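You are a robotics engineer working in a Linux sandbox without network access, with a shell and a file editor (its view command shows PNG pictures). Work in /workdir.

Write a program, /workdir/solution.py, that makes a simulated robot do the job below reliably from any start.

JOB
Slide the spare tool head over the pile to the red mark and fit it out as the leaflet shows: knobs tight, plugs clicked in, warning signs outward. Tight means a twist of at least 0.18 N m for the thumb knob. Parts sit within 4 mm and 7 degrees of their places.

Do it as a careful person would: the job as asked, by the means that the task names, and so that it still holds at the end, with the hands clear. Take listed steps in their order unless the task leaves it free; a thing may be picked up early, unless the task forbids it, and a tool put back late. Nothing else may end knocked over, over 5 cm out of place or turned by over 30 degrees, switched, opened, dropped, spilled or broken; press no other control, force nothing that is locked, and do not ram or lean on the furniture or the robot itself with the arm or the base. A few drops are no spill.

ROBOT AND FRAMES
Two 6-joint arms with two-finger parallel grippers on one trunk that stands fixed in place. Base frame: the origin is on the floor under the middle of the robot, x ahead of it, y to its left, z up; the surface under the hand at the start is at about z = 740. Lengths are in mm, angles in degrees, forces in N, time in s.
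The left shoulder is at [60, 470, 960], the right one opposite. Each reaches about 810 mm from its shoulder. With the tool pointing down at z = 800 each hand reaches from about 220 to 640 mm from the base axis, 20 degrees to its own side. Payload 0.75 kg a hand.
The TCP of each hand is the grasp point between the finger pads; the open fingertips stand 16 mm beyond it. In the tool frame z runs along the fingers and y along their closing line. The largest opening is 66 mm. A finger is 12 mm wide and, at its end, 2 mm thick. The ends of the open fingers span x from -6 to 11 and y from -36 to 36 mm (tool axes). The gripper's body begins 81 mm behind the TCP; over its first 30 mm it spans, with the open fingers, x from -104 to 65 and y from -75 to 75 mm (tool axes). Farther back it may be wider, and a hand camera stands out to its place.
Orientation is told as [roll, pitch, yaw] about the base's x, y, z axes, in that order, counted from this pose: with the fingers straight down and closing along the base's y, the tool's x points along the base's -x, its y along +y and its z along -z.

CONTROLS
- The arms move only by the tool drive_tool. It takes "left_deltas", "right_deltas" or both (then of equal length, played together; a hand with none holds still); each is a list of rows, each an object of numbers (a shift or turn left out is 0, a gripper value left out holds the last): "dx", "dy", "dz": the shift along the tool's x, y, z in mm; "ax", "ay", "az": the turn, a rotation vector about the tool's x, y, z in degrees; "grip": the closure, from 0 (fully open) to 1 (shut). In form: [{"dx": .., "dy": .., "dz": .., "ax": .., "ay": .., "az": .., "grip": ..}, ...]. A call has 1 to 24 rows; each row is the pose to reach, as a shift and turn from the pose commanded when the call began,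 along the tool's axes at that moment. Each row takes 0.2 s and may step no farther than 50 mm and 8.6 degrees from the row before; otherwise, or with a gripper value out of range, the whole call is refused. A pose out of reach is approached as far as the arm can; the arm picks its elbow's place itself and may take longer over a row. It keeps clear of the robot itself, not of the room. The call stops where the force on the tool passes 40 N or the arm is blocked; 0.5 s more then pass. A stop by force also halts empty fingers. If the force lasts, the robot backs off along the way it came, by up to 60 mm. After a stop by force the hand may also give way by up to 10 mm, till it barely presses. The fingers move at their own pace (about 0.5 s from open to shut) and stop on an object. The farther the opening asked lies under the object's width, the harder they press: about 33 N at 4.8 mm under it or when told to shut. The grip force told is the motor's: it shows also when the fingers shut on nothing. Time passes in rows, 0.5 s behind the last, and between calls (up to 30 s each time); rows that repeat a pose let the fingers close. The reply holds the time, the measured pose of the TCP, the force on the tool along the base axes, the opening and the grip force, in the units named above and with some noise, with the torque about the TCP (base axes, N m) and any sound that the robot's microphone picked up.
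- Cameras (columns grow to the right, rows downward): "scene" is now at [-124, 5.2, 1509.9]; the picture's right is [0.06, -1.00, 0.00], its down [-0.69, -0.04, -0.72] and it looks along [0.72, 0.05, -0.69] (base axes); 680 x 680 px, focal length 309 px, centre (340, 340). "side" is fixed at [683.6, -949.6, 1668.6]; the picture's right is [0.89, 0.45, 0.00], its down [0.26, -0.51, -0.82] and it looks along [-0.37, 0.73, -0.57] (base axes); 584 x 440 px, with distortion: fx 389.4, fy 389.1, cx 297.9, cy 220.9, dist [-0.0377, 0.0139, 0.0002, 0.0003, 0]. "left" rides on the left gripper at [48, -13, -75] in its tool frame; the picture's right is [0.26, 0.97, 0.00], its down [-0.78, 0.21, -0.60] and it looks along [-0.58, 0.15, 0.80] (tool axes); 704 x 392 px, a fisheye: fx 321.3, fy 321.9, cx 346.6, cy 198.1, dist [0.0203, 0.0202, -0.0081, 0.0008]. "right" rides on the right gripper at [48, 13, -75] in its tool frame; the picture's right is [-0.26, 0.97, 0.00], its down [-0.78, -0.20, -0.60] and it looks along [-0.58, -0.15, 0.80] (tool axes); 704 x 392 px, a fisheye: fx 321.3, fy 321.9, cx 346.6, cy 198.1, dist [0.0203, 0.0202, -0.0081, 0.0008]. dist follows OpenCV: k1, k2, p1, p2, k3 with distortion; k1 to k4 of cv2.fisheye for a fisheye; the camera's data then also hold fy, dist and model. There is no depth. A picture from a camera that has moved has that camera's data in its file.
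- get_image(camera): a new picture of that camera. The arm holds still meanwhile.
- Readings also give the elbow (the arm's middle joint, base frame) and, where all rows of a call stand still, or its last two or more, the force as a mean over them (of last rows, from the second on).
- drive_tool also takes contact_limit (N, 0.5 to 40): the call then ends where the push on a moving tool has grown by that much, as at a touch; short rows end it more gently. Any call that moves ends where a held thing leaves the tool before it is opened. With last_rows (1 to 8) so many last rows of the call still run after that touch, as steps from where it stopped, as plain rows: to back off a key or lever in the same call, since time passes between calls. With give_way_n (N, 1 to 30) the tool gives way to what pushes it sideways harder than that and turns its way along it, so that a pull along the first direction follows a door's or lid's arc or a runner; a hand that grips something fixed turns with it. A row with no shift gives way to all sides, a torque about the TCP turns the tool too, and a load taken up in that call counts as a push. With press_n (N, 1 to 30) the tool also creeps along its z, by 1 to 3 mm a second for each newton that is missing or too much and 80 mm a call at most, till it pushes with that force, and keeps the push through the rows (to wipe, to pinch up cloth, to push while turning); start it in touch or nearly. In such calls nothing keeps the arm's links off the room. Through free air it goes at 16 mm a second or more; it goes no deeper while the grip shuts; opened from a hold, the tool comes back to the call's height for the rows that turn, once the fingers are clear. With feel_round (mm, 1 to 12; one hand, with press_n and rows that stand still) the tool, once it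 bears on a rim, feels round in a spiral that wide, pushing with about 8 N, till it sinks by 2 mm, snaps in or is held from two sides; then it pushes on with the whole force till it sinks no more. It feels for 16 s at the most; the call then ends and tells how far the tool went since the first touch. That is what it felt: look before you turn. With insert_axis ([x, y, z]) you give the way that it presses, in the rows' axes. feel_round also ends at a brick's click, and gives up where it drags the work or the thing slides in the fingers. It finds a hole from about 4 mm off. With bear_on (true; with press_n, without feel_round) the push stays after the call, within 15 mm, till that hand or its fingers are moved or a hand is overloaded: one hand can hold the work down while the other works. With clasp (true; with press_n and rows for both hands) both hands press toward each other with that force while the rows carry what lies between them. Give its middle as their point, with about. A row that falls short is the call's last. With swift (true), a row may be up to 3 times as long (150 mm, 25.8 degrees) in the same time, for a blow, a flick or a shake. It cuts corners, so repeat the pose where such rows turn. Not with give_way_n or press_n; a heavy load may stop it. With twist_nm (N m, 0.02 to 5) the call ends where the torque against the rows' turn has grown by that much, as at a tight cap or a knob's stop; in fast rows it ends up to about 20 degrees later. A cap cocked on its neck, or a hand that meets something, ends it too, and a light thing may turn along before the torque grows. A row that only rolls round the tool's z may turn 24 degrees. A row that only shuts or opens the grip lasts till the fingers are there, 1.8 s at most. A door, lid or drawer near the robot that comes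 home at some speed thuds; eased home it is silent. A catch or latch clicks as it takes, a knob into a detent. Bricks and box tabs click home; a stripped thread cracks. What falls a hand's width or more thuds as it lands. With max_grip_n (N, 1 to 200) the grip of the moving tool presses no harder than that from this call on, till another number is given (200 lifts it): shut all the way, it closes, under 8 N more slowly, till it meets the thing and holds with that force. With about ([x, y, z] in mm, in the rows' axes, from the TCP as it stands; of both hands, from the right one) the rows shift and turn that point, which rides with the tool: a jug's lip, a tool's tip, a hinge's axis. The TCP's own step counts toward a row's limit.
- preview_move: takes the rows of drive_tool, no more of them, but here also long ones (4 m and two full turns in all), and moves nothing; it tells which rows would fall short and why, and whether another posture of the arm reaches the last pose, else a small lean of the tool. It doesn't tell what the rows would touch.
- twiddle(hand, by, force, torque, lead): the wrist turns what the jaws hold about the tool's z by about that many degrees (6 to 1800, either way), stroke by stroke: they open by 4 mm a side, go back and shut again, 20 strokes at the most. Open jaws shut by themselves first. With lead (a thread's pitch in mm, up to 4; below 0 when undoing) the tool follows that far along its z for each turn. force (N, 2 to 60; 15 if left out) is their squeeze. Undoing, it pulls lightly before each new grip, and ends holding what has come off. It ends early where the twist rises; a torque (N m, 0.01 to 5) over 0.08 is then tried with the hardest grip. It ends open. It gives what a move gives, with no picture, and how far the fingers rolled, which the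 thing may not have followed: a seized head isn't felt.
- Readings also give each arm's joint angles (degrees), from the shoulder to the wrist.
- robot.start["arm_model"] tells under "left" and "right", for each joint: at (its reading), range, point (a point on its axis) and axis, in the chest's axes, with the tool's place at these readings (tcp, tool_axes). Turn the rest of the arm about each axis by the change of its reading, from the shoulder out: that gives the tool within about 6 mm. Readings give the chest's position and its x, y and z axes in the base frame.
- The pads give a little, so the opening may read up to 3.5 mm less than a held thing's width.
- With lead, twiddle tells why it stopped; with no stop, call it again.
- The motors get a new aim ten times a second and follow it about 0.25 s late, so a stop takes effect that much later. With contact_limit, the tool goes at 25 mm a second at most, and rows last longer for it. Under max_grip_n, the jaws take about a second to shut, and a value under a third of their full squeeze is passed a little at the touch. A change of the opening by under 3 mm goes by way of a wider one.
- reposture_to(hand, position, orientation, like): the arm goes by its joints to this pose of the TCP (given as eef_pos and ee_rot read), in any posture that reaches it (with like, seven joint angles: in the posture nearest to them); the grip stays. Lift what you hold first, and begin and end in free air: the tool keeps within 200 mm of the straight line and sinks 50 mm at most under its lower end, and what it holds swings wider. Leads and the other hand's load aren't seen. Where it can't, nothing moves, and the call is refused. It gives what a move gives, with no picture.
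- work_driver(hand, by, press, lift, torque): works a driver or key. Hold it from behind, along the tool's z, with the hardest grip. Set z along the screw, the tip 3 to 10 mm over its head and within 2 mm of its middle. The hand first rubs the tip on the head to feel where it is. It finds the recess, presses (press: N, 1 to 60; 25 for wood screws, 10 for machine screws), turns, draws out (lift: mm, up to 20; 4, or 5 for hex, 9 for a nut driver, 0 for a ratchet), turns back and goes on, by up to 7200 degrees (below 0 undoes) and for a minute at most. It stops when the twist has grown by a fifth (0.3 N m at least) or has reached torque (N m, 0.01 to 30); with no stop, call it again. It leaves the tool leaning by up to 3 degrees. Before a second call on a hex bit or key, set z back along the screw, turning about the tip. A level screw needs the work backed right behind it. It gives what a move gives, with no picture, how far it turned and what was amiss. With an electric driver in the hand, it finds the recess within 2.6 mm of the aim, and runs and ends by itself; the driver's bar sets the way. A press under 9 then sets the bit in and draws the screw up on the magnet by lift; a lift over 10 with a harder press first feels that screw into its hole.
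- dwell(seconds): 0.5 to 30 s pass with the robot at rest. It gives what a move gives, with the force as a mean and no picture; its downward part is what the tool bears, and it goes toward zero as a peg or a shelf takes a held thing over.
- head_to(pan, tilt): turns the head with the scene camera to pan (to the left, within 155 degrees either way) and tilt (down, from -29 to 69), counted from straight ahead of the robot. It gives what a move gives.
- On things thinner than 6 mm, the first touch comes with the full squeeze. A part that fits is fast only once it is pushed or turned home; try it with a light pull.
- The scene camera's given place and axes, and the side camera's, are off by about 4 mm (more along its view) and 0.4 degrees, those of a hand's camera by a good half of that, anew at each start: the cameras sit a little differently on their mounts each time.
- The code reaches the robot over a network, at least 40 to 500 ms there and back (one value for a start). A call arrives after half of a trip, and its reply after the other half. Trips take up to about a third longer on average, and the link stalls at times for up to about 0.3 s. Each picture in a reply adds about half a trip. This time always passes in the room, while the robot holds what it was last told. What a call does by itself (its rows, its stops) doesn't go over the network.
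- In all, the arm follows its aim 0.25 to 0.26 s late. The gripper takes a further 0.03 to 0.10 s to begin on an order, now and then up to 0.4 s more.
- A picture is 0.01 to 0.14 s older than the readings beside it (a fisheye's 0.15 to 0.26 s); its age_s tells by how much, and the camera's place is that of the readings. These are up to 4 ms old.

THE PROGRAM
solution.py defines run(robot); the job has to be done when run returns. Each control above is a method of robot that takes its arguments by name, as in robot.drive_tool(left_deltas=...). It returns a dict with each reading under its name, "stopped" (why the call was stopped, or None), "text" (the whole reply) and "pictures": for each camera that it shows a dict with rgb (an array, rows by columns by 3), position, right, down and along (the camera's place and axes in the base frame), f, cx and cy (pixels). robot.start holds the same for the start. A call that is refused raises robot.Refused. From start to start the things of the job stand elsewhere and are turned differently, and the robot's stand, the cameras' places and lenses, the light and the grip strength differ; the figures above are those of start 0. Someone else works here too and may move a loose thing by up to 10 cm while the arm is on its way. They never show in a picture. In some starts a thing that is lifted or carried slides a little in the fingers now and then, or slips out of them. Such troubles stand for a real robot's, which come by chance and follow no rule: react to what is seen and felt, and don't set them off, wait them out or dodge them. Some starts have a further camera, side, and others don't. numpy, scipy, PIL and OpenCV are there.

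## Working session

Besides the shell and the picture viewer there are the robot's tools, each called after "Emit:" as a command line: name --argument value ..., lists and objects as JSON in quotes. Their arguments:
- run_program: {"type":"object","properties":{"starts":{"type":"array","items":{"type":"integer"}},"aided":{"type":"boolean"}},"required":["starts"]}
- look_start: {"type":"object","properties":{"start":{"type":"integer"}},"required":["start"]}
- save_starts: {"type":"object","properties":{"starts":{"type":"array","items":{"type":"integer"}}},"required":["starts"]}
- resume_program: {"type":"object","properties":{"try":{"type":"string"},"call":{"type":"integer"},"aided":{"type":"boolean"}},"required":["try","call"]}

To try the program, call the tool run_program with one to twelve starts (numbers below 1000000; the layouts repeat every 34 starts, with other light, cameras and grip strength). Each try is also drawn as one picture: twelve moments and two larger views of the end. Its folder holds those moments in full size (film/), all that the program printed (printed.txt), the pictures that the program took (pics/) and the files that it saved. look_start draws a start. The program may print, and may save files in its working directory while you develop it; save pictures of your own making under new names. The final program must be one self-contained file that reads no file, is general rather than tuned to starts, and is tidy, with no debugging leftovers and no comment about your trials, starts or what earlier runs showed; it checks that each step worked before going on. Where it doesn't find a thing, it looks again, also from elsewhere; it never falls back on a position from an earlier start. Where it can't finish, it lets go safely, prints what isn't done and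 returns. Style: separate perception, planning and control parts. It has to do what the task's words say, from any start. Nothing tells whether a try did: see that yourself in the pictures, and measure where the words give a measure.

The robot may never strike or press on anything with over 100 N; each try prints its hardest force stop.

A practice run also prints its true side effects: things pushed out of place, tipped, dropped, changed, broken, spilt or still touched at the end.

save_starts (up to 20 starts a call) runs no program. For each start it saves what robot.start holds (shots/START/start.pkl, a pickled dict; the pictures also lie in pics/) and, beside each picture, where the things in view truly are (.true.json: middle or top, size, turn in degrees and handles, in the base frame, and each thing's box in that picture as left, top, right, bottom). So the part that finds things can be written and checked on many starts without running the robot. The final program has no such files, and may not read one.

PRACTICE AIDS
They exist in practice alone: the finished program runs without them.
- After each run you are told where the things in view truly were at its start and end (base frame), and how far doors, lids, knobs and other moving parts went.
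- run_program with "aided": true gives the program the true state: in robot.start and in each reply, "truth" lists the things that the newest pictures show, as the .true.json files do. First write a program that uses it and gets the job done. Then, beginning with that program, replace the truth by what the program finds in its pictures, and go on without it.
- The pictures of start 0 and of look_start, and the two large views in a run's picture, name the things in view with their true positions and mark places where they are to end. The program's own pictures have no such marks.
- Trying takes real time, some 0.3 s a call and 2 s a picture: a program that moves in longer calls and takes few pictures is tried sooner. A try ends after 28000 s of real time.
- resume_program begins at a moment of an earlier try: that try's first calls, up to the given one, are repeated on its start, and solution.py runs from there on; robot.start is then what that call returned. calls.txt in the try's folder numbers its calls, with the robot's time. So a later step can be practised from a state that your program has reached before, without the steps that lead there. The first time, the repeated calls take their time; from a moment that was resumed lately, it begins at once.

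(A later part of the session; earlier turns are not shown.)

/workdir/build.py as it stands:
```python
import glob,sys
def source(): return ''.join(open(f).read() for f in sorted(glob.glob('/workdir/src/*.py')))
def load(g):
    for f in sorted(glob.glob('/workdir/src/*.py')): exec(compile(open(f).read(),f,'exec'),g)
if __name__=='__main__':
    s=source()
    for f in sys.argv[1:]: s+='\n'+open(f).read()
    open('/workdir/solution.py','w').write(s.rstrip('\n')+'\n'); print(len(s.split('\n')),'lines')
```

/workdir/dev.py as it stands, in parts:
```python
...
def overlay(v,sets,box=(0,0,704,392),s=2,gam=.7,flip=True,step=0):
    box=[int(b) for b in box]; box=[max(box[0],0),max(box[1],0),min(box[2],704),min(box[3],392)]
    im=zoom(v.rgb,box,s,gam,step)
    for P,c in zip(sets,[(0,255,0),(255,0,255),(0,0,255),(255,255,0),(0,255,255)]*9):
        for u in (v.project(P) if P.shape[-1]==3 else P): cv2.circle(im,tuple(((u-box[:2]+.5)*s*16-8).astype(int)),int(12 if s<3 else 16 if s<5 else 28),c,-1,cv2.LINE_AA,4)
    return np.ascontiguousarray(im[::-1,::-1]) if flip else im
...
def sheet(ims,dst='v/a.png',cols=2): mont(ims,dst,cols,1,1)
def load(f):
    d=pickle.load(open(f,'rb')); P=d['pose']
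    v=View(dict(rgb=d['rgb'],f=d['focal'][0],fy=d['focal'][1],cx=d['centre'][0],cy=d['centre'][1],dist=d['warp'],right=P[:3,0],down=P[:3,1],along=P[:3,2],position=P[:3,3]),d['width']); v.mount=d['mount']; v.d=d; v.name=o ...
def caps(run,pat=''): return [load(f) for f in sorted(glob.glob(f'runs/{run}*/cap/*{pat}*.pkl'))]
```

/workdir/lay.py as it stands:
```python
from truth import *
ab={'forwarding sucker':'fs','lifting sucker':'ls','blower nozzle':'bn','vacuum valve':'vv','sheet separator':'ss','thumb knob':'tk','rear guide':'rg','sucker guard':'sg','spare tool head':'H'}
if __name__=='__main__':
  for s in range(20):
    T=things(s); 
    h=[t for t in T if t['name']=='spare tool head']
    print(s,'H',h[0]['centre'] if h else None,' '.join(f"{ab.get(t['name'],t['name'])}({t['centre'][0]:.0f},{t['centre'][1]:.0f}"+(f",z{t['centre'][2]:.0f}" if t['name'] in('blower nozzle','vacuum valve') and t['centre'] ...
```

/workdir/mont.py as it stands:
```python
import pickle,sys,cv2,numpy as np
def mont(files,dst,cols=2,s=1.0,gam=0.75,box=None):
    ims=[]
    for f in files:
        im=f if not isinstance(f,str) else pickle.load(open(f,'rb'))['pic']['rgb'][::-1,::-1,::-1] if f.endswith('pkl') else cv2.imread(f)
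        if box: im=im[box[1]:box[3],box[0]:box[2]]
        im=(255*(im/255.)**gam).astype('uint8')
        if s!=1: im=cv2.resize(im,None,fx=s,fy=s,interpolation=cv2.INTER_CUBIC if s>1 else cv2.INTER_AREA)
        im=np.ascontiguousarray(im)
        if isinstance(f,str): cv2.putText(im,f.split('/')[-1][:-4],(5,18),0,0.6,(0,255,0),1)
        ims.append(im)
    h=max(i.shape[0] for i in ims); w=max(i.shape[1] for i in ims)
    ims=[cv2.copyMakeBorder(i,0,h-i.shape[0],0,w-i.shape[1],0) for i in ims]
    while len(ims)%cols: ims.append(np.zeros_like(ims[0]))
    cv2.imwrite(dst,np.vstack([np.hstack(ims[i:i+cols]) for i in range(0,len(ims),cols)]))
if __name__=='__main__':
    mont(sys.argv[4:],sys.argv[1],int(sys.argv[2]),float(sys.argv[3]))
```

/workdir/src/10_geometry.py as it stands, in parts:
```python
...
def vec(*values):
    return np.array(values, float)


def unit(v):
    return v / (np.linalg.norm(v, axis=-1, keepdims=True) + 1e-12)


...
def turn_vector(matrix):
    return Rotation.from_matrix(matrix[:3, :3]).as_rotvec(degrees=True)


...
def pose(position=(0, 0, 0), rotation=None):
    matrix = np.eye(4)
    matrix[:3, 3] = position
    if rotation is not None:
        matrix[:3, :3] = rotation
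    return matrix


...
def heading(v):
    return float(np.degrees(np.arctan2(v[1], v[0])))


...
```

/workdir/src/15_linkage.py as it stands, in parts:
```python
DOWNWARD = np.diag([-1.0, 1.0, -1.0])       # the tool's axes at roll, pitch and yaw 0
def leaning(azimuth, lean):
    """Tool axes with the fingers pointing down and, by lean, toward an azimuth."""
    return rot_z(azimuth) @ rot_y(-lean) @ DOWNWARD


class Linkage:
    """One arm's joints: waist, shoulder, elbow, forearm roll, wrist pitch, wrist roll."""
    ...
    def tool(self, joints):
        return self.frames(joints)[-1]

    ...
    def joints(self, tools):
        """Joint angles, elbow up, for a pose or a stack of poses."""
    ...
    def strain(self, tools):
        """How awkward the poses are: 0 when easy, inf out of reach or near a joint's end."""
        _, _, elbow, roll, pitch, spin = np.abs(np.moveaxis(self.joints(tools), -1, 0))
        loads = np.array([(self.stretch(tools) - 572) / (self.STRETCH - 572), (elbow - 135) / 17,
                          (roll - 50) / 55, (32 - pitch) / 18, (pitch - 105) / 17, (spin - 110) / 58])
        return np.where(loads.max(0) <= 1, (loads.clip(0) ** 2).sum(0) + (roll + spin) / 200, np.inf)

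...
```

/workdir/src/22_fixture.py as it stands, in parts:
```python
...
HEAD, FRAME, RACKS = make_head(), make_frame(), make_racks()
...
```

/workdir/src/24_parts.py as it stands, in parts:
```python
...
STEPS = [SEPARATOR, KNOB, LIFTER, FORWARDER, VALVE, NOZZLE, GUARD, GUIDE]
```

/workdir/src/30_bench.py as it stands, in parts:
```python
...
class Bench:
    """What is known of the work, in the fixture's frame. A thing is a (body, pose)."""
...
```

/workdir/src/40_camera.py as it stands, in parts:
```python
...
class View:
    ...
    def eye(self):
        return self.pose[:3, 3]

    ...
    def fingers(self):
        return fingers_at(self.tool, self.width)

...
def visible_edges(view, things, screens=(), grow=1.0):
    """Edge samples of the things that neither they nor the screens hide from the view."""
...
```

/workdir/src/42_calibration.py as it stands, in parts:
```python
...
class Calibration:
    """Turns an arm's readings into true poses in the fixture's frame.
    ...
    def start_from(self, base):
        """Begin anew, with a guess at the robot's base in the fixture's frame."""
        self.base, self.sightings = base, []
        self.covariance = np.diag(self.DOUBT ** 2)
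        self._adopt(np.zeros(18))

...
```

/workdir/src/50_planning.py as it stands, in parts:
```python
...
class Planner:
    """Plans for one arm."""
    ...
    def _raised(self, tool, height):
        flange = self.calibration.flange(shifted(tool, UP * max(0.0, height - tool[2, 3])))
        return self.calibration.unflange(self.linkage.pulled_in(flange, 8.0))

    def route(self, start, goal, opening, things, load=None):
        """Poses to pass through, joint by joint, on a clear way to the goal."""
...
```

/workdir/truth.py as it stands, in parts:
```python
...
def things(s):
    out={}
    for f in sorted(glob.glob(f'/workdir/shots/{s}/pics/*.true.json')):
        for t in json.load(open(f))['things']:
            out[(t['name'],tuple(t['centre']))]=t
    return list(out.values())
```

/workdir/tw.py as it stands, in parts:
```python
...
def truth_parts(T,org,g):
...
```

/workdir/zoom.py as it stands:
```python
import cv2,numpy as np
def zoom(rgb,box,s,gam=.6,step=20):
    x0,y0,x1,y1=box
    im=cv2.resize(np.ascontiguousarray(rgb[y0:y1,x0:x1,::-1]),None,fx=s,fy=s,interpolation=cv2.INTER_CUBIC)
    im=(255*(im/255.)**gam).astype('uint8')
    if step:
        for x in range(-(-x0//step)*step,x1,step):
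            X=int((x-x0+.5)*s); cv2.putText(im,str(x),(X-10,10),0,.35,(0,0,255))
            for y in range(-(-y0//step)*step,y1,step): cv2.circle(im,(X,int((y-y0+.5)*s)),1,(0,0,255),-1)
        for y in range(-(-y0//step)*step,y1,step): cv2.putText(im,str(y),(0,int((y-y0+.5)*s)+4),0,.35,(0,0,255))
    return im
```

View /workdir/runs/016_start10/film.png

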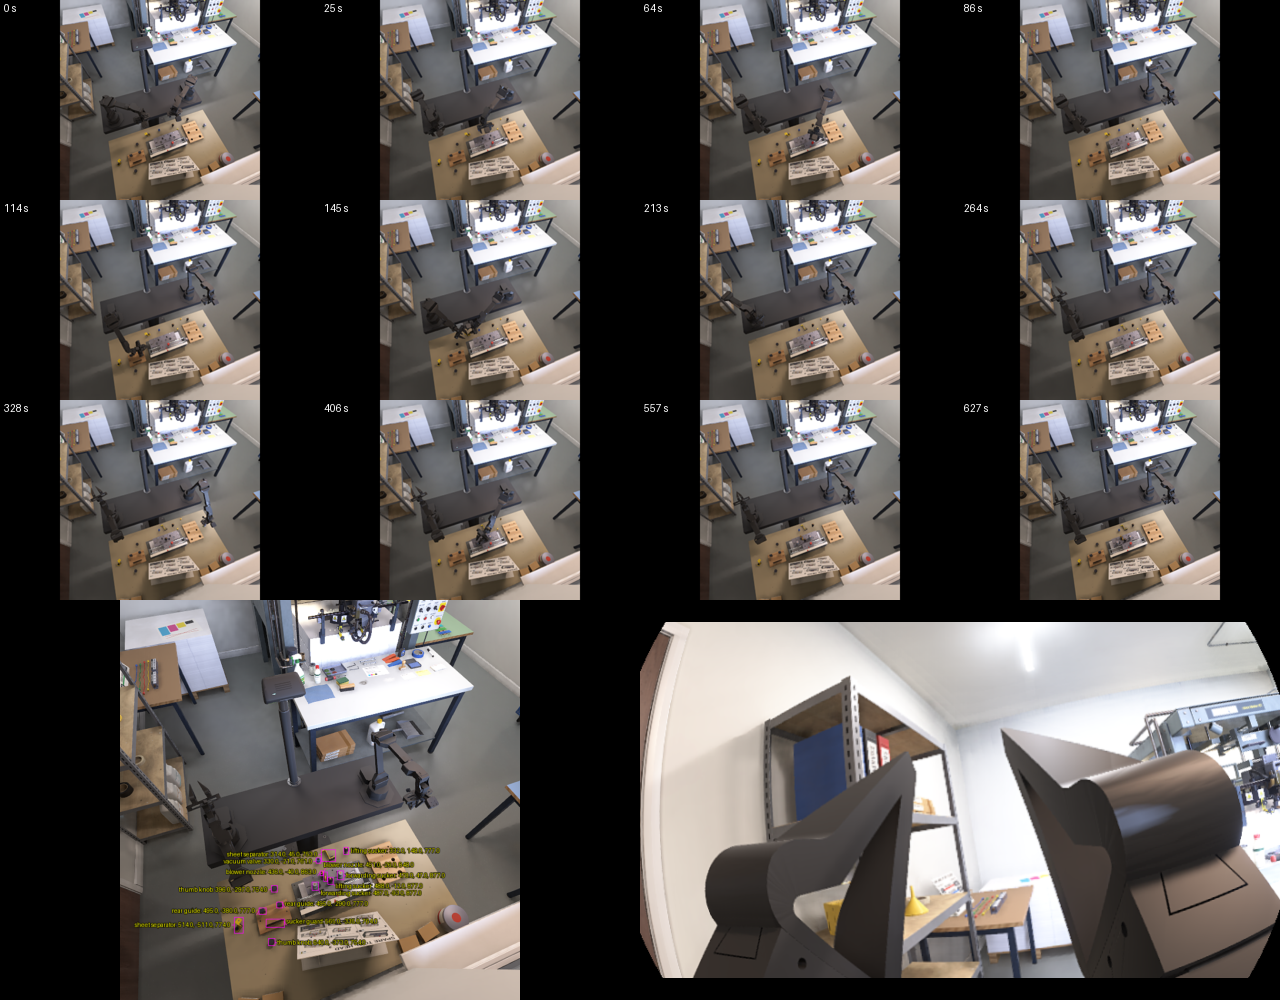

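```bash
cd /workdir && ls runs/016_start10 runs/016_start10/cap | head -100; head -70 runs/016_start10/calls.txt; ls start0/pics; cat tw.py truth.py
```

```text
runs/016_start10:
calls.txt
cap
film
film.png
pics
printed.txt
solution.py

runs/016_start10/cap:
001_cal.pkl
002_cal.pkl
003_cal.pkl
004_cal.pkl
005_cal.pkl
006_cal.pkl
007_cal.pkl
008_cal.pkl
009_cal.pkl
010_cal.pkl
011_cal.pkl
012_cal.pkl
013_slid.pkl
014_pre.pkl
015_held.pkl
016_hover.pkl
017_near.pkl
018_in.pkl
019_after.pkl
020_pre.pkl
021_held.pkl
022_hover.pkl
023_near.pkl
024_in.pkl
025_after.pkl
026_pre.pkl
027_held.pkl
028_hover.pkl
029_near.pkl
030_in.pkl
031_after.pkl
032_pre.pkl
033_held.pkl
034_hover.pkl
035_near.pkl
036_in.pkl
037_after.pkl
038_pre.pkl
039_held.pkl
040_hover.pkl
041_near.pkl
042_in.pkl
043_after.pkl
044_pre.pkl
045_held.pkl
046_hover.pkl
047_near.pkl
048_in.pkl
049_after.pkl
050_pre.pkl
051_held.pkl
052_hover.pkl
053_near.pkl
054_in.pkl
055_after.pkl
056_pre.pkl
057_held.pkl
058_hover.pkl
059_near.pkl
060_in.pkl
061_after.pkl
062_pre.pkl
063_held.pkl
064_hover.pkl
065_near.pkl
066_in.pkl
067_after.pkl
068_pre.pkl
069_held.pkl
070_hover.pkl
071_near.pkl
072_in.pkl
073_after.pkl
074_pre.pkl
075_held.pkl
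076_hover.pkl
077_near.pkl
078_in.pkl
079_after.pkl
080_pre.pkl
081_held.pkl
082_hover.pkl
083_near.pkl
084_in.pkl
085_after.pkl
086_pre.pkl
087_held.pkl
088_hover.pkl
089_near.pkl
090_in.pkl
1 1.6 s reposture_to
2 3.4 s reposture_to
3 6.8 s drive_tool
4 7.8 s drive_tool
5 8.1 s get_image
6 11.6 s drive_tool
7 12.6 s drive_tool
8 12.9 s get_image
9 16.6 s drive_tool
10 17.6 s drive_tool
11 18.0 s get_image
12 20.4 s drive_tool
13 21.4 s drive_tool
14 21.7 s get_image
15 25.4 s drive_tool
16 26.4 s drive_tool
17 26.7 s get_image
18 29.6 s drive_tool
19 30.6 s drive_tool
20 30.9 s get_image
21 35.6 s drive_tool
22 39.6 s drive_tool
23 40.6 s drive_tool
24 41.0 s get_image
25 44.3 s drive_tool
26 45.4 s drive_tool
27 45.7 s get_image
28 46.9 s drive_tool
29 48.0 s drive_tool
30 48.3 s get_image
31 49.5 s drive_tool
32 50.5 s drive_tool
33 50.8 s get_image
34 52.1 s drive_tool
35 53.1 s drive_tool
36 53.4 s get_image
37 54.7 s drive_tool
38 55.7 s drive_tool
39 56.0 s get_image
40 57.5 s drive_tool
41 59.0 s drive_tool
42 63.7 s drive_tool
43 64.0 s get_image
44 66.2 s drive_tool
45 67.4 s drive_tool
46 69.2 s drive_tool
47 70.9 s drive_tool
48 72.5 s drive_tool
49 73.8 s drive_tool
50 75.0 s drive_tool
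51 76.3 s drive_tool
52 78.1 s drive_tool
53 80.1 s drive_tool
54 80.4 s get_image
55 85.7 s drive_tool
56 87.1 s drive_tool
57 88.3 s drive_tool
58 89.3 s drive_tool
59 89.6 s get_image
60 90.8 s drive_tool
61 96.6 s drive_tool
62 101.5 s drive_tool
63 102.9 s drive_tool
64 103.9 s drive_tool
65 105.0 s drive_tool
66 105.3 s get_image
67 106.9 s drive_tool
68 107.9 s drive_tool
69 108.3 s get_image
70 114.3 s drive_tool
000_left.json
000_left.png
000_right.json
000_right.png
000_scene.json
000_scene.png
000_side.json
000_side.png
"truth -> parts in the fixture frame"
def truth_parts(T,org,g):
    pose,rot_z,rot_y,Part,np=g['pose'],g['rot_z'],g['rot_y'],g['Part'],g['np']; out=[]
    K={k.name:k for k in g['STEPS']}
    for t in T:
        if t['name'] not in K: continue
        k=K[t['name']]; c=np.array(t['centre'])-org; R=rot_z(t['yaw']+90)
        if t.get('tilt',0)>45: R=rot_z(t['yaw'])@rot_y(90)
        mid=np.array([-17. if k is g['SEPARATOR'] else 0,0,{'thumb knob':14,'vacuum valve':21,'blower nozzle':23,'sucker guard':24,'sheet separator':34.3}.get(k.name,37)])
        P=pose(c-R@mid,R)
        if abs(P[2,3])<1.5 and t.get('tilt',0)<45: P[2,3]=0
        out.append(Part(k,P))
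    return out
import json,glob
def things(s):
    out={}
    for f in sorted(glob.glob(f'/workdir/shots/{s}/pics/*.true.json')):
        for t in json.load(open(f))['things']:
            out[(t['name'],tuple(t['centre']))]=t
    return list(out.values())
```

```bash
cd /workdir && cat > t4.py <<'E'
from dev import *
V=caps('016','cal')[6:]+caps('016','slid')+caps('016','014')
ims=[]
for v in V:
    p,t=visible_edges(v,[(HEAD,np.eye(4)),(FRAME,np.eye(4)),(RACKS,np.eye(4))],v.fingers())
    ims.append(overlay(v,[p],s=1)); print(v.name,v.tool[:3,3],turn_vector(v.tool[:3,:3]@DOWNWARD))
sheet(ims,cols=2)
E
python t4.py
```

```text
007_cal [-91.57 -62.97 238.43] [-2.59 -8.34 51.09]
008_cal [-290.07 -391.83  316.53] [12.96 53.84 30.74]
009_cal [-291.64 -394.3   316.05] [12.8  54.04 30.72]
010_cal [-293.12 -395.81  315.72] [12.51 54.12 30.57]
011_cal [-293.89 -397.25  315.38] [12.02 54.32 30.31]
012_cal [-295.46 -398.84  315.13] [11.74 54.49 29.67]
013_slid [ 38.65  -6.43 189.83] [-10.47 -28.78 -38.87]
014_pre [-301.81 -403.08  311.72] [11.35 55.27 28.93]
```

View /workdir/v/a.png

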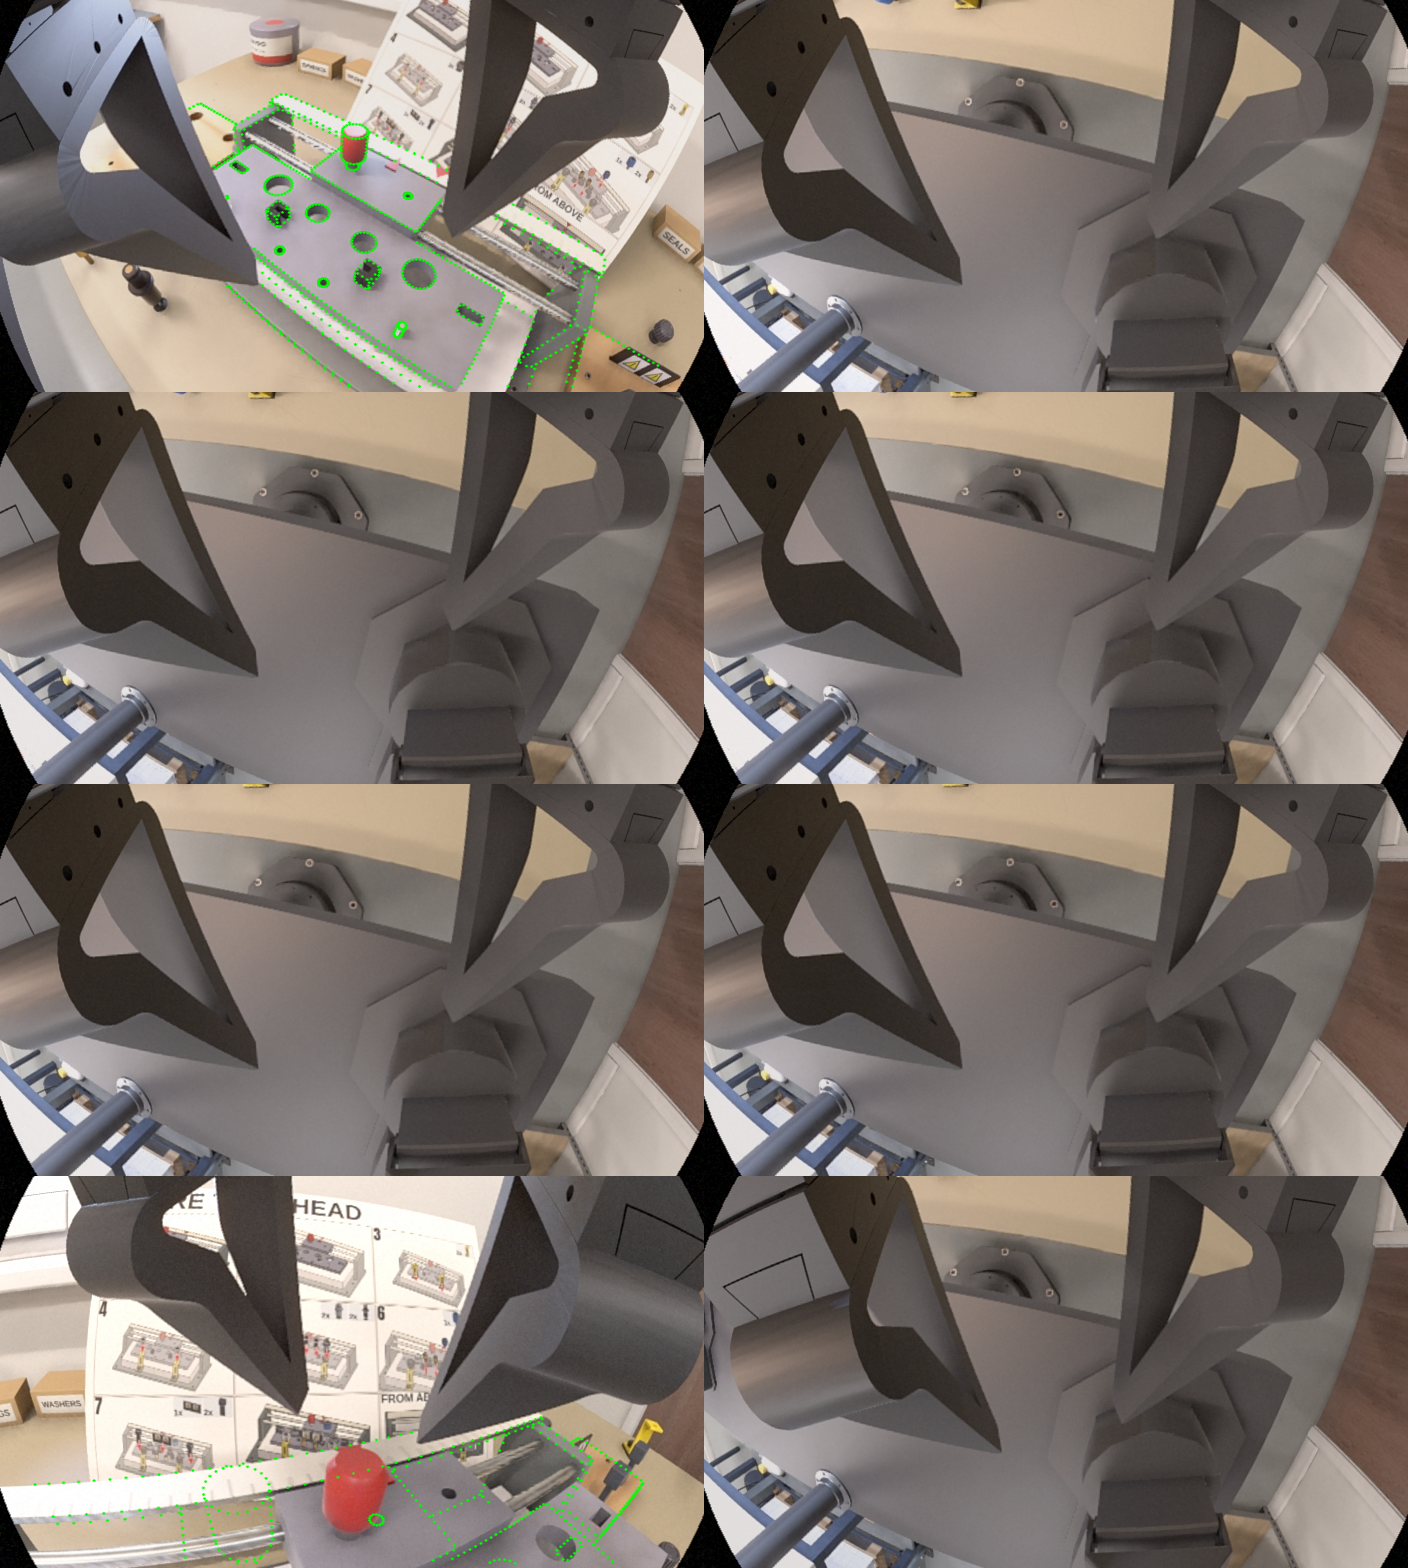

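```bash
cd /workdir && ls runs/016_start10/pics | head -20; cat > t4.py <<'E'
from dev import *
from truth import things
from tw import truth_parts
T=things(10); h=[t for t in T if t['name']=='spare tool head'][0]; org=np.array([h['centre'][0]+1,h['centre'][1]-1,740.]); print(org)
B=Bench(pose(-org)); B.parts=truth_parts(T,org,globals())
V=caps('016','cal')[6:]
L=Linkage((60,-470,960)); C=Calibration(L,V[0].mount); C.start_from(B.base); P=Planner('right',C,B)
def look_pose(target,R,dist,mix=.4):
    m=C.seen_mount; c=m[:3,3]; d=unit(m[:3,2]*(1-mix)-unit(c)*mix)
    return pose(np.array(target)-R@(c+d*dist),R)
sg=-1; cur=V[0].tool
for tgt,daz,lean,dist in(((0,0,100),0,5,260),((-20,sg*90,100),35,0,220),((0,-sg*40,100),-35,20,200),((-20,sg*60,100),-40,-10,240),((10,0,100),40,25,170),((-30,sg*40,100),0,-5,170)):
    R=leaning(heading(vec(*tgt)-C.shoulder)+sg*daz,lean); T=P._raised(look_pose(tgt,R,dist),200)
    r=P.route(cur,T,66,B.things()); print(C.joints(np.array([cur]+r)),P.strain(np.array(r))); cur=T
print(C.joints(V[1].tool))
E
python t4.py
```

```text
000_left.json
000_left.png
000_right.json
000_right.png
000_scene.json
000_scene.png
000_side.json
000_side.png
006_left.json
006_left.png
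010_left.json
010_left.png
014_left.json
014_left.png
017_left.json
017_left.png
021_left.json
021_left.png
025_left.json
025_left.png
[490.  20. 740.]
[[53.8  35.76 52.79 -6.03 85.53  2.77]
 [51.51 36.51 53.31 -0.24 85.19  2.79]] [0.02]
[[51.51 36.51 53.31 -0.24 85.19  2.79]
 [50.73 36.64 57.46 -0.   85.9  41.44]] [0.21]
[[ 50.73  36.64  57.46  -0.    85.9   41.44]
 [ 42.93  43.17  48.75  14.07  73.65 -45.28]] [0.3]
[[ 42.93  43.17  48.75  14.07  73.65 -45.28]
 [ 46.24  46.72  34.1   -6.71 106.75 -41.63]] [0.79]
[[ 46.24  46.72  34.1   -6.71 106.75 -41.63]
 [ 59.23  46.85  43.22 -19.97  74.56  53.9 ]] [0.49]
[[ 59.23  46.85  43.22 -19.97  74.56  53.9 ]
 [ 49.63  49.88  34.1    0.11 101.02   1.28]] [0.54]
[ 19.49  -4.67 112.5   16.2  124.61 -11.19]
```

```bash
cd /workdir && python -c "
import pickle,numpy as np
np.set_printoptions(suppress=True,precision=2,linewidth=170)
s=pickle.load(open('shots/10/start.pkl','rb'))
for side in('left','right'):
    m=s['arm_model'][side]
    for k,v in m.items(): print(side,k,np.array(v).round(2).tolist())
print(s.keys())
"; tail -60 runs/016_start10/printed.txt | cut -c1-200 | tail -25
```

```text
left at [50.94, 12.19, 0.0, 85.31, -0.01, 83.18, 50.89]
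left range [[-175.0, 175.0], [-104.0, 70.0], [0.0, 0.0], [2.0, 178.0], [-175.0, 175.0], [-105.0, 126.0], [-175.0, 175.0]]
left point [[60.0, 470.0, -48.0], [60.0, 470.0, 0.0], [60.0, 470.0, 0.0], [136.6, 375.6, 280.7], [261.5, 221.6, 254.6], [324.0, 144.7, 241.5], [323.2, 145.6, 136.8]]
left axis [[0.0, 0.0, -1.0], [0.78, 0.63, 0.0], [0.0, 0.0, 0.0], [0.78, 0.63, 0.0], [-0.62, 0.77, 0.13], [0.78, 0.63, 0.0], [0.01, -0.01, 1.0]]
 pre [0. 0. 0. 0. 0. 0.] 0.0 0
 grasp miss [-522.9  -88.5  435.8   -2.6  144.4    3.5] [-0.  -0.1  0.1 -0.   0.1 -0.2] width 0.0 26 25.9
   held [-0.  0.  0.  0. -0. -0.] 0.0 0 [2.  0.7 2.  2.2 4.8 2.2] cam None w 0.0
   hover [ 0.  0.  0. -0.  0.  0.] 0.0 0 [2.  0.7 2.  2.2 4.8 2.2] cam None w 0.0
   near [ 0. -0.  0.  0.  0.  0.] 0.0 0 [2.  0.7 2.  2.2 4.8 2.2] cam None w 0.0
 tilt [  21.5 -236.8 -102.8   -0.     0.    -0.1]
 settle False [  21.4 -237.5 -103. ] 1.5
  down to 47.8 [  22.  -237.5  -45.6] [-5.1, 0.1, 0.4] 0.0 ['right hand out of reach, approached as far as the arm can: row 1 (row 1: joint 1, 2, 4 at its end (1 is at the shoulder); short by 46.0 mm 
  down to 26.4 [  22.2 -239.3  -45.8] [0.3, -2.7, 3.3] 0.0 ['right hand out of reach, approached as far as the arm can: row 1 (row 1: joint 1, 2, 4 at its end (1 is at the shoulder); short by 49.0 mm 
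  down to 4 [  22.2 -239.3  -45.8] [0.6, -2.7, 2.4] 0.0 ['right hand out of reach, approached as far as the arm can: row 1 (row 1: joint 1, 2, 4 at its end (1 is at the shoulder); short by 47.0 mm and
   in [ 0. -0. -0. -0.  0.  0.] 0.0 0 [2.  0.7 2.  2.2 4.8 2.1] cam None w 0.0
 after [0. 0. 0. 0. 0. 0.] 0.0 ['stops so far: 5, the hardest at 40 N']
== rear guide 1 right lean 40 call t 600.0
 pre [0. 0. 0. 0. 0. 0.] 0.0 0
 grasp miss [-519.6 -176.4  437.8 -123.9  126.7   -7.5] [ 0.7  0.1  0.5  0.2  0.2 -0.3] width 0.0 18 26.1
   held [ 0.  0.  0. -0.  0. -0.] 0.0 0 [2.  0.7 2.  2.2 4.8 2.2] cam None w 0.0
   hover [-0. -0. -0. -0. -0.  0.] 0.0 0 [2.  0.7 2.  2.2 4.8 2.2] cam None w 0.0
   near [ 0. -0.  0.  0.  0. -0.] 0.0 0 [2.  0.7 2.  2.2 4.8 2.2] cam None w 0.0
 tilt [  23.  -392.8  -99.3   -0.3    0.5    0.6]
 settle False [  21.5 -393.6 -101.4] 1.6
  down to 47.8 [  21.6 -393.7  -44.6] [-2.1, -4.4, 3.1] 0.0 ['right hand out of reach, approached as far as the arm can: row 1 (row 1: joint 1, 2, 4 at its end (1 is at the shoulder); short by 47.0 mm
  down to 26.4 [  20.7 -391.9  -44.9] [-1.4, -0.9, 5.9] 0.0 ['right hand out of reach, approached as far as the arm can: row 1 (row 1: joint 1, 2, 4 at its end (1 is at the shoulder); short by 49.0 mm
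  down to 4 [  20.3 -392.1  -46. ] [-1.4, -1.2, 8.9] 0.0 ['right hand out of reach, approached as far as the arm can: row 1 (row 1: joint 1, 2, 4 at its end (1 is at the shoulder); short by 47.0 mm an
   in [ 0.  0.  0. -0. -0.  0.] 0.0 0 [2.  0.7 2.  2.2 4.8 2.2] cam None w 0.0
 after [0. 0. 0. 0. 0. 0.] 0.0 ['stops so far: 5, the hardest at 40 N']Traceback (most recent call last):
  File "<string>", line 7, in <module>
    for k,v in m.items(): print(side,k,np.array(v).round(2).tolist())
                                       ~~~~~~~~~~~~~~~~~^^^
numpy._core._exceptions._UFuncOutputCastingError: Cannot cast ufunc 'multiply' output from dtype('float64') to dtype('bool') with casting rule 'same_kind'
```

```bash
cd /workdir && ls v | head -50; ls runs; python lay.py | head -60
```

```text
a.png
b.png
m0.png
m1.png
002_start0
003_start18
004_start6
005_start0
006_start6
007_start17
007_start2
007_start9
008_start2
009_start2
010_start10
011_start10
012_start10
013_start10
014_start10
015_start10
016_start10
0 H [489.0, 121.0, 836.0] bn(340,171) bn(648,225) fs(457,593) fs(429,327) ls(757,316) ls(618,409) ss(640,-42) ss(332,-364) tk(672,-200) tk(322,-118) vv(353,83)
1 H [539.0, -29.0, 836.0] bn(691,335) bn(335,101) fs(350,215) fs(627,178) ls(356,448) ls(740,158) ss(364,-24) ss(374,-178) tk(419,-272) tk(423,-454) vv(408,139)
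2 H [489.0, 21.0, 836.0] bn(639,370) bn(346,505) fs(615,179) fs(638,244) ls(466,233) ls(350,179) ss(328,-16) ss(296,-174) tk(727,-327) tk(352,-73) vv(306,332)
3 H [489.0, 121.0, 836.0] bn(718,262) bn(662,303) fs(361,309) fs(300,419) leaflet(768,8) ls(617,461) ls(349,248) ss(550,-385) ss(615,-229) tk(375,-34) tk(336,-92) vv(289,121)
4 H [539.0, -29.0, 836.0] bn(376,122) bn(401,161) fs(659,39) fs(670,148) ls(325,169) ls(366,325) ss(422,-469) ss(450,-267) tk(516,-578) tk(379,-306) vv(450,179)
5 H [489.0, 71.0, 836.0] bn(353,314,z766) bn(308,0) fs(498,494) fs(345,112) ls(299,357) ls(418,281) ss(299,-279) ss(414,-366) tk(361,9) tk(342,-57) vv(695,489)
6 H [439.0, 21.0, 836.0] bn(303,-14) bn(310,-101) fs(666,248) fs(271,203) ls(517,438) ls(268,38) ss(432,-484) ss(641,-423) tk(313,-225) tk(579,-290) vv(522,226,z752)
7 H [539.0, 21.0, 836.0] bn(663,425) bn(441,96) fs(696,164) fs(388,65) ls(489,215) ls(655,328) ss(680,-130) ss(477,-479) tk(699,-195) tk(471,-272) vv(390,378)
8 H [489.0, -179.0, 836.0] bn(356,-70) bn(315,-275) fs(614,278) fs(298,-55) ls(406,293) ls(626,181) ss(335,-521) ss(330,-361) tk(569,-415) tk(654,-360) vv(345,-114)
9 H [489.0, 21.0, 836.0] bn(353,117) bn(552,235) fs(351,36) fs(468,472) ls(349,322) ls(459,225) ss(377,-347) ss(641,-362) tk(340,-139) tk(327,-402) vv(294,272)
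10 H [489.0, 21.0, 836.0] bn(291,268) bn(391,182) fs(534,221) fs(455,494) ls(322,340) ls(332,148) ss(514,-511) ss(333,-161) tk(640,-373) tk(396,-297) vv(330,-21)
11 H [589.0, 71.0, 836.0] bn(750,507) bn(730,169) fs(421,265) fs(622,498) ls(434,166) ls(739,266) ss(418,2) ss(452,-328) tk(474,-189) tk(545,-348) vv(587,263)
12 H [589.0, 71.0, 836.0] bn(450,524) bn(421,298) fs(713,109) fs(387,-25) ls(407,382) ls(532,486) ss(413,-278) tk(449,-440) tk(430,-110) vv(740,262)
13 H [489.0, -29.0, 836.0] bn(331,61) bn(352,102) fs(395,427) fs(351,156) ls(293,377) ls(555,176) ss(339,-30) ss(355,-292) tk(326,-423) tk(341,-549) vv(608,186)
14 H [489.0, 121.0, 836.0] bn(329,481) bn(619,245) fs(675,372) fs(291,427) ls(341,324) ls(376,599) ss(345,-55) ss(419,-232) tk(275,-98) tk(622,-208) vv(673,470)
15 H [489.0, -79.0, 836.0] bn(307,77) bn(385,386) fs(305,275) fs(313,-21) ls(628,290) ls(489,124) ss(347,-92) ss(605,-334) tk(353,-541) tk(333,-252) vv(319,117)
16 H [489.0, -29.0, 836.0] bn(388,99) bn(587,239,z766) fs(699,341) fs(418,463) ls(306,371) ls(302,207) ss(315,-2) ss(519,-271) tk(312,-227) tk(321,-300) vv(696,291)
17 H [489.0, 21.0, 836.0] bn(353,362,z766) bn(356,85) fs(599,274) fs(383,5) ls(323,139) ls(377,204) ss(642,-274) ss(295,-420) tk(299,-274) tk(386,-365) vv(477,186,z771)
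18 H [489.0, 21.0, 836.0] bn(316,48) bn(282,386) fs(708,284) fs(311,329) leaflet(725,-84) ls(418,214) ls(543,525) ss(356,-193) ss(323,-45) tk(396,-285) tk(312,-249) vv(293,155)
19 H [489.0, -79.0, 836.0] bn(591,368) bn(281,322) fs(501,128) fs(667,134) ls(335,-117) ls(291,129) ss(621,-290) ss(368,-393) tk(354,-267) tk(457,-606) vv(290,230)
```

```bash
cd /workdir && python -c "
import pickle,numpy as np
s=pickle.load(open('shots/10/start.pkl','rb'))
for side in('left','right'):
    m=s['arm_model'][side]
    for k,v in m.items(): print(side,k,v)
print(s.keys()); print(s['text'])
"
```

```text
left at [50.94, 12.19, 0.0, 85.31, -0.01, 83.18, 50.89]
left range [[-175.0, 175.0], [-104.0, 70.0], [0.0, 0.0], [2.0, 178.0], [-175.0, 175.0], [-105.0, 126.0], [-175.0, 175.0]]
left point [[60.0, 470.0, -48.0], [60.0, 470.0, 0.0], [60.0, 470.0, 0.0], [136.6, 375.6, 280.7], [261.5, 221.6, 254.6], [324.0, 144.7, 241.5], [323.2, 145.6, 136.8]]
left axis [[0.0, 0.0, -1.0], [0.7765, 0.6301, 0.0], [0.0, 0.0, 0.0], [0.7765, 0.6301, 0.0], [-0.6247, 0.7699, 0.1305], [0.7765, 0.6301, 0.0001], [0.0074, -0.0093, 0.9999]]
left slides [False, False, False, False, False, False, False]
left tcp [322.6, 146.5, 41.8]
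left tool_axes [[-1.0, 0.0002, 0.0066], [0.0003, 1.0, 0.0093], [-0.0066, 0.0093, -0.9999]]
right at [49.85, 4.76, 0.0, 81.04, 0.15, 94.92, 49.66]
right range [[-175.0, 175.0], [-104.0, 70.0], [0.0, 0.0], [2.0, 178.0], [-175.0, 175.0], [-105.0, 126.0], [-175.0, 175.0]]
right point [[60.0, -470.0, -48.1], [60.0, -470.0, 0.0], [60.0, -470.0, 0.0], [114.3, -405.6, 294.0], [242.9, -253.2, 308.7], [307.2, -176.9, 316.0], [306.2, -177.8, 211.3]]
right axis [[0.0, 0.0, 1.0], [-0.7643, 0.6448, 0.0], [0.0, 0.0, 0.0], [-0.7643, 0.6448, 0.0], [0.6431, 0.7623, 0.0733], [-0.7644, 0.6447, 0.0026], [-0.0101, -0.0079, -0.9999]]
right slides [False, False, False, False, False, False, False]
right tcp [305.3, -178.5, 116.3]
right tool_axes [[-1.0, -0.0027, 0.0093], [-0.0027, 1.0, -0.0079], [-0.0093, -0.0079, -0.9999]]
dict_keys(['stopped', 'text', 'time_s', 'left_eef_pos', 'left_ee_rot', 'left_wrist_force', 'left_moment', 'left_width', 'left_finger_force', 'left_joint angles', 'left_elbow', 'right_eef_pos', 'right_ee_rot', 'right_wrist_force', 'right_moment', 'right_width', 'right_finger_force', 'right_joint angles', 'right_elbow', 'chest position', 'chest axes', 'pictures', 'arm_model'])
time_s: 0.0
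left_eef_pos: [322.7, 146.5, 1001.9]
left_ee_rot: [0.5, 0.4, 0.0]
left_wrist_force: [-0.2, -0.5, 0.1]
left_moment: [-0.01, -0.03, 0.02]
left_width: 66.0
left_finger_force: 0.2
left_joint angles: [50.9, 12.2, 0.0, 85.3, 0.0, 83.2, 50.9]
left_elbow: [136.9, 376.1, 1241.0]
right_eef_pos: [305.5, -178.5, 1076.3]
right_ee_rot: [-0.5, 0.5, 0.2]
right_wrist_force: [-0.7, -0.3, 0.6]
right_moment: [-0.01, 0.01, 0.01]
right_width: 66.0
right_finger_force: 0.1
right_joint angles: [49.8, 4.8, 0.0, 81.0, 0.1, 94.9, 49.7]
right_elbow: [113.8, -405.9, 1254.1]
chest position: [-0.2, -0.1, 959.9]
chest axes: [[1.0, 0.0, 0.0], [0.0, 1.0, 0.0], [0.0, 0.0, 1.0]]
```

```bash
cd /workdir && cat > t4.py <<'E'
from dev import *
K={k.name:k for k in STEPS}
V=[v for v in caps('016') if v.name[:3] in('013','020','021','023','024','025')]
ims=[]
for v in V:
    sets=[visible_edges(v,[(HEAD,pose((0,-40,0)))],v.fingers())[0],visible_edges(v,[(FRAME,np.eye(4))],v.fingers())[0]]
    if 'kind' in v.d: sets.append(visible_edges(v,[(K[v.d['kind']].body,v.d['where'])],v.fingers())[0])
    ims.append(overlay(v,sets,s=1)); print(v.name)
sheet(ims,cols=2)
E
python t4.py
```

```text
013_slid
020_pre
021_held
023_near
024_in
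025_after
```

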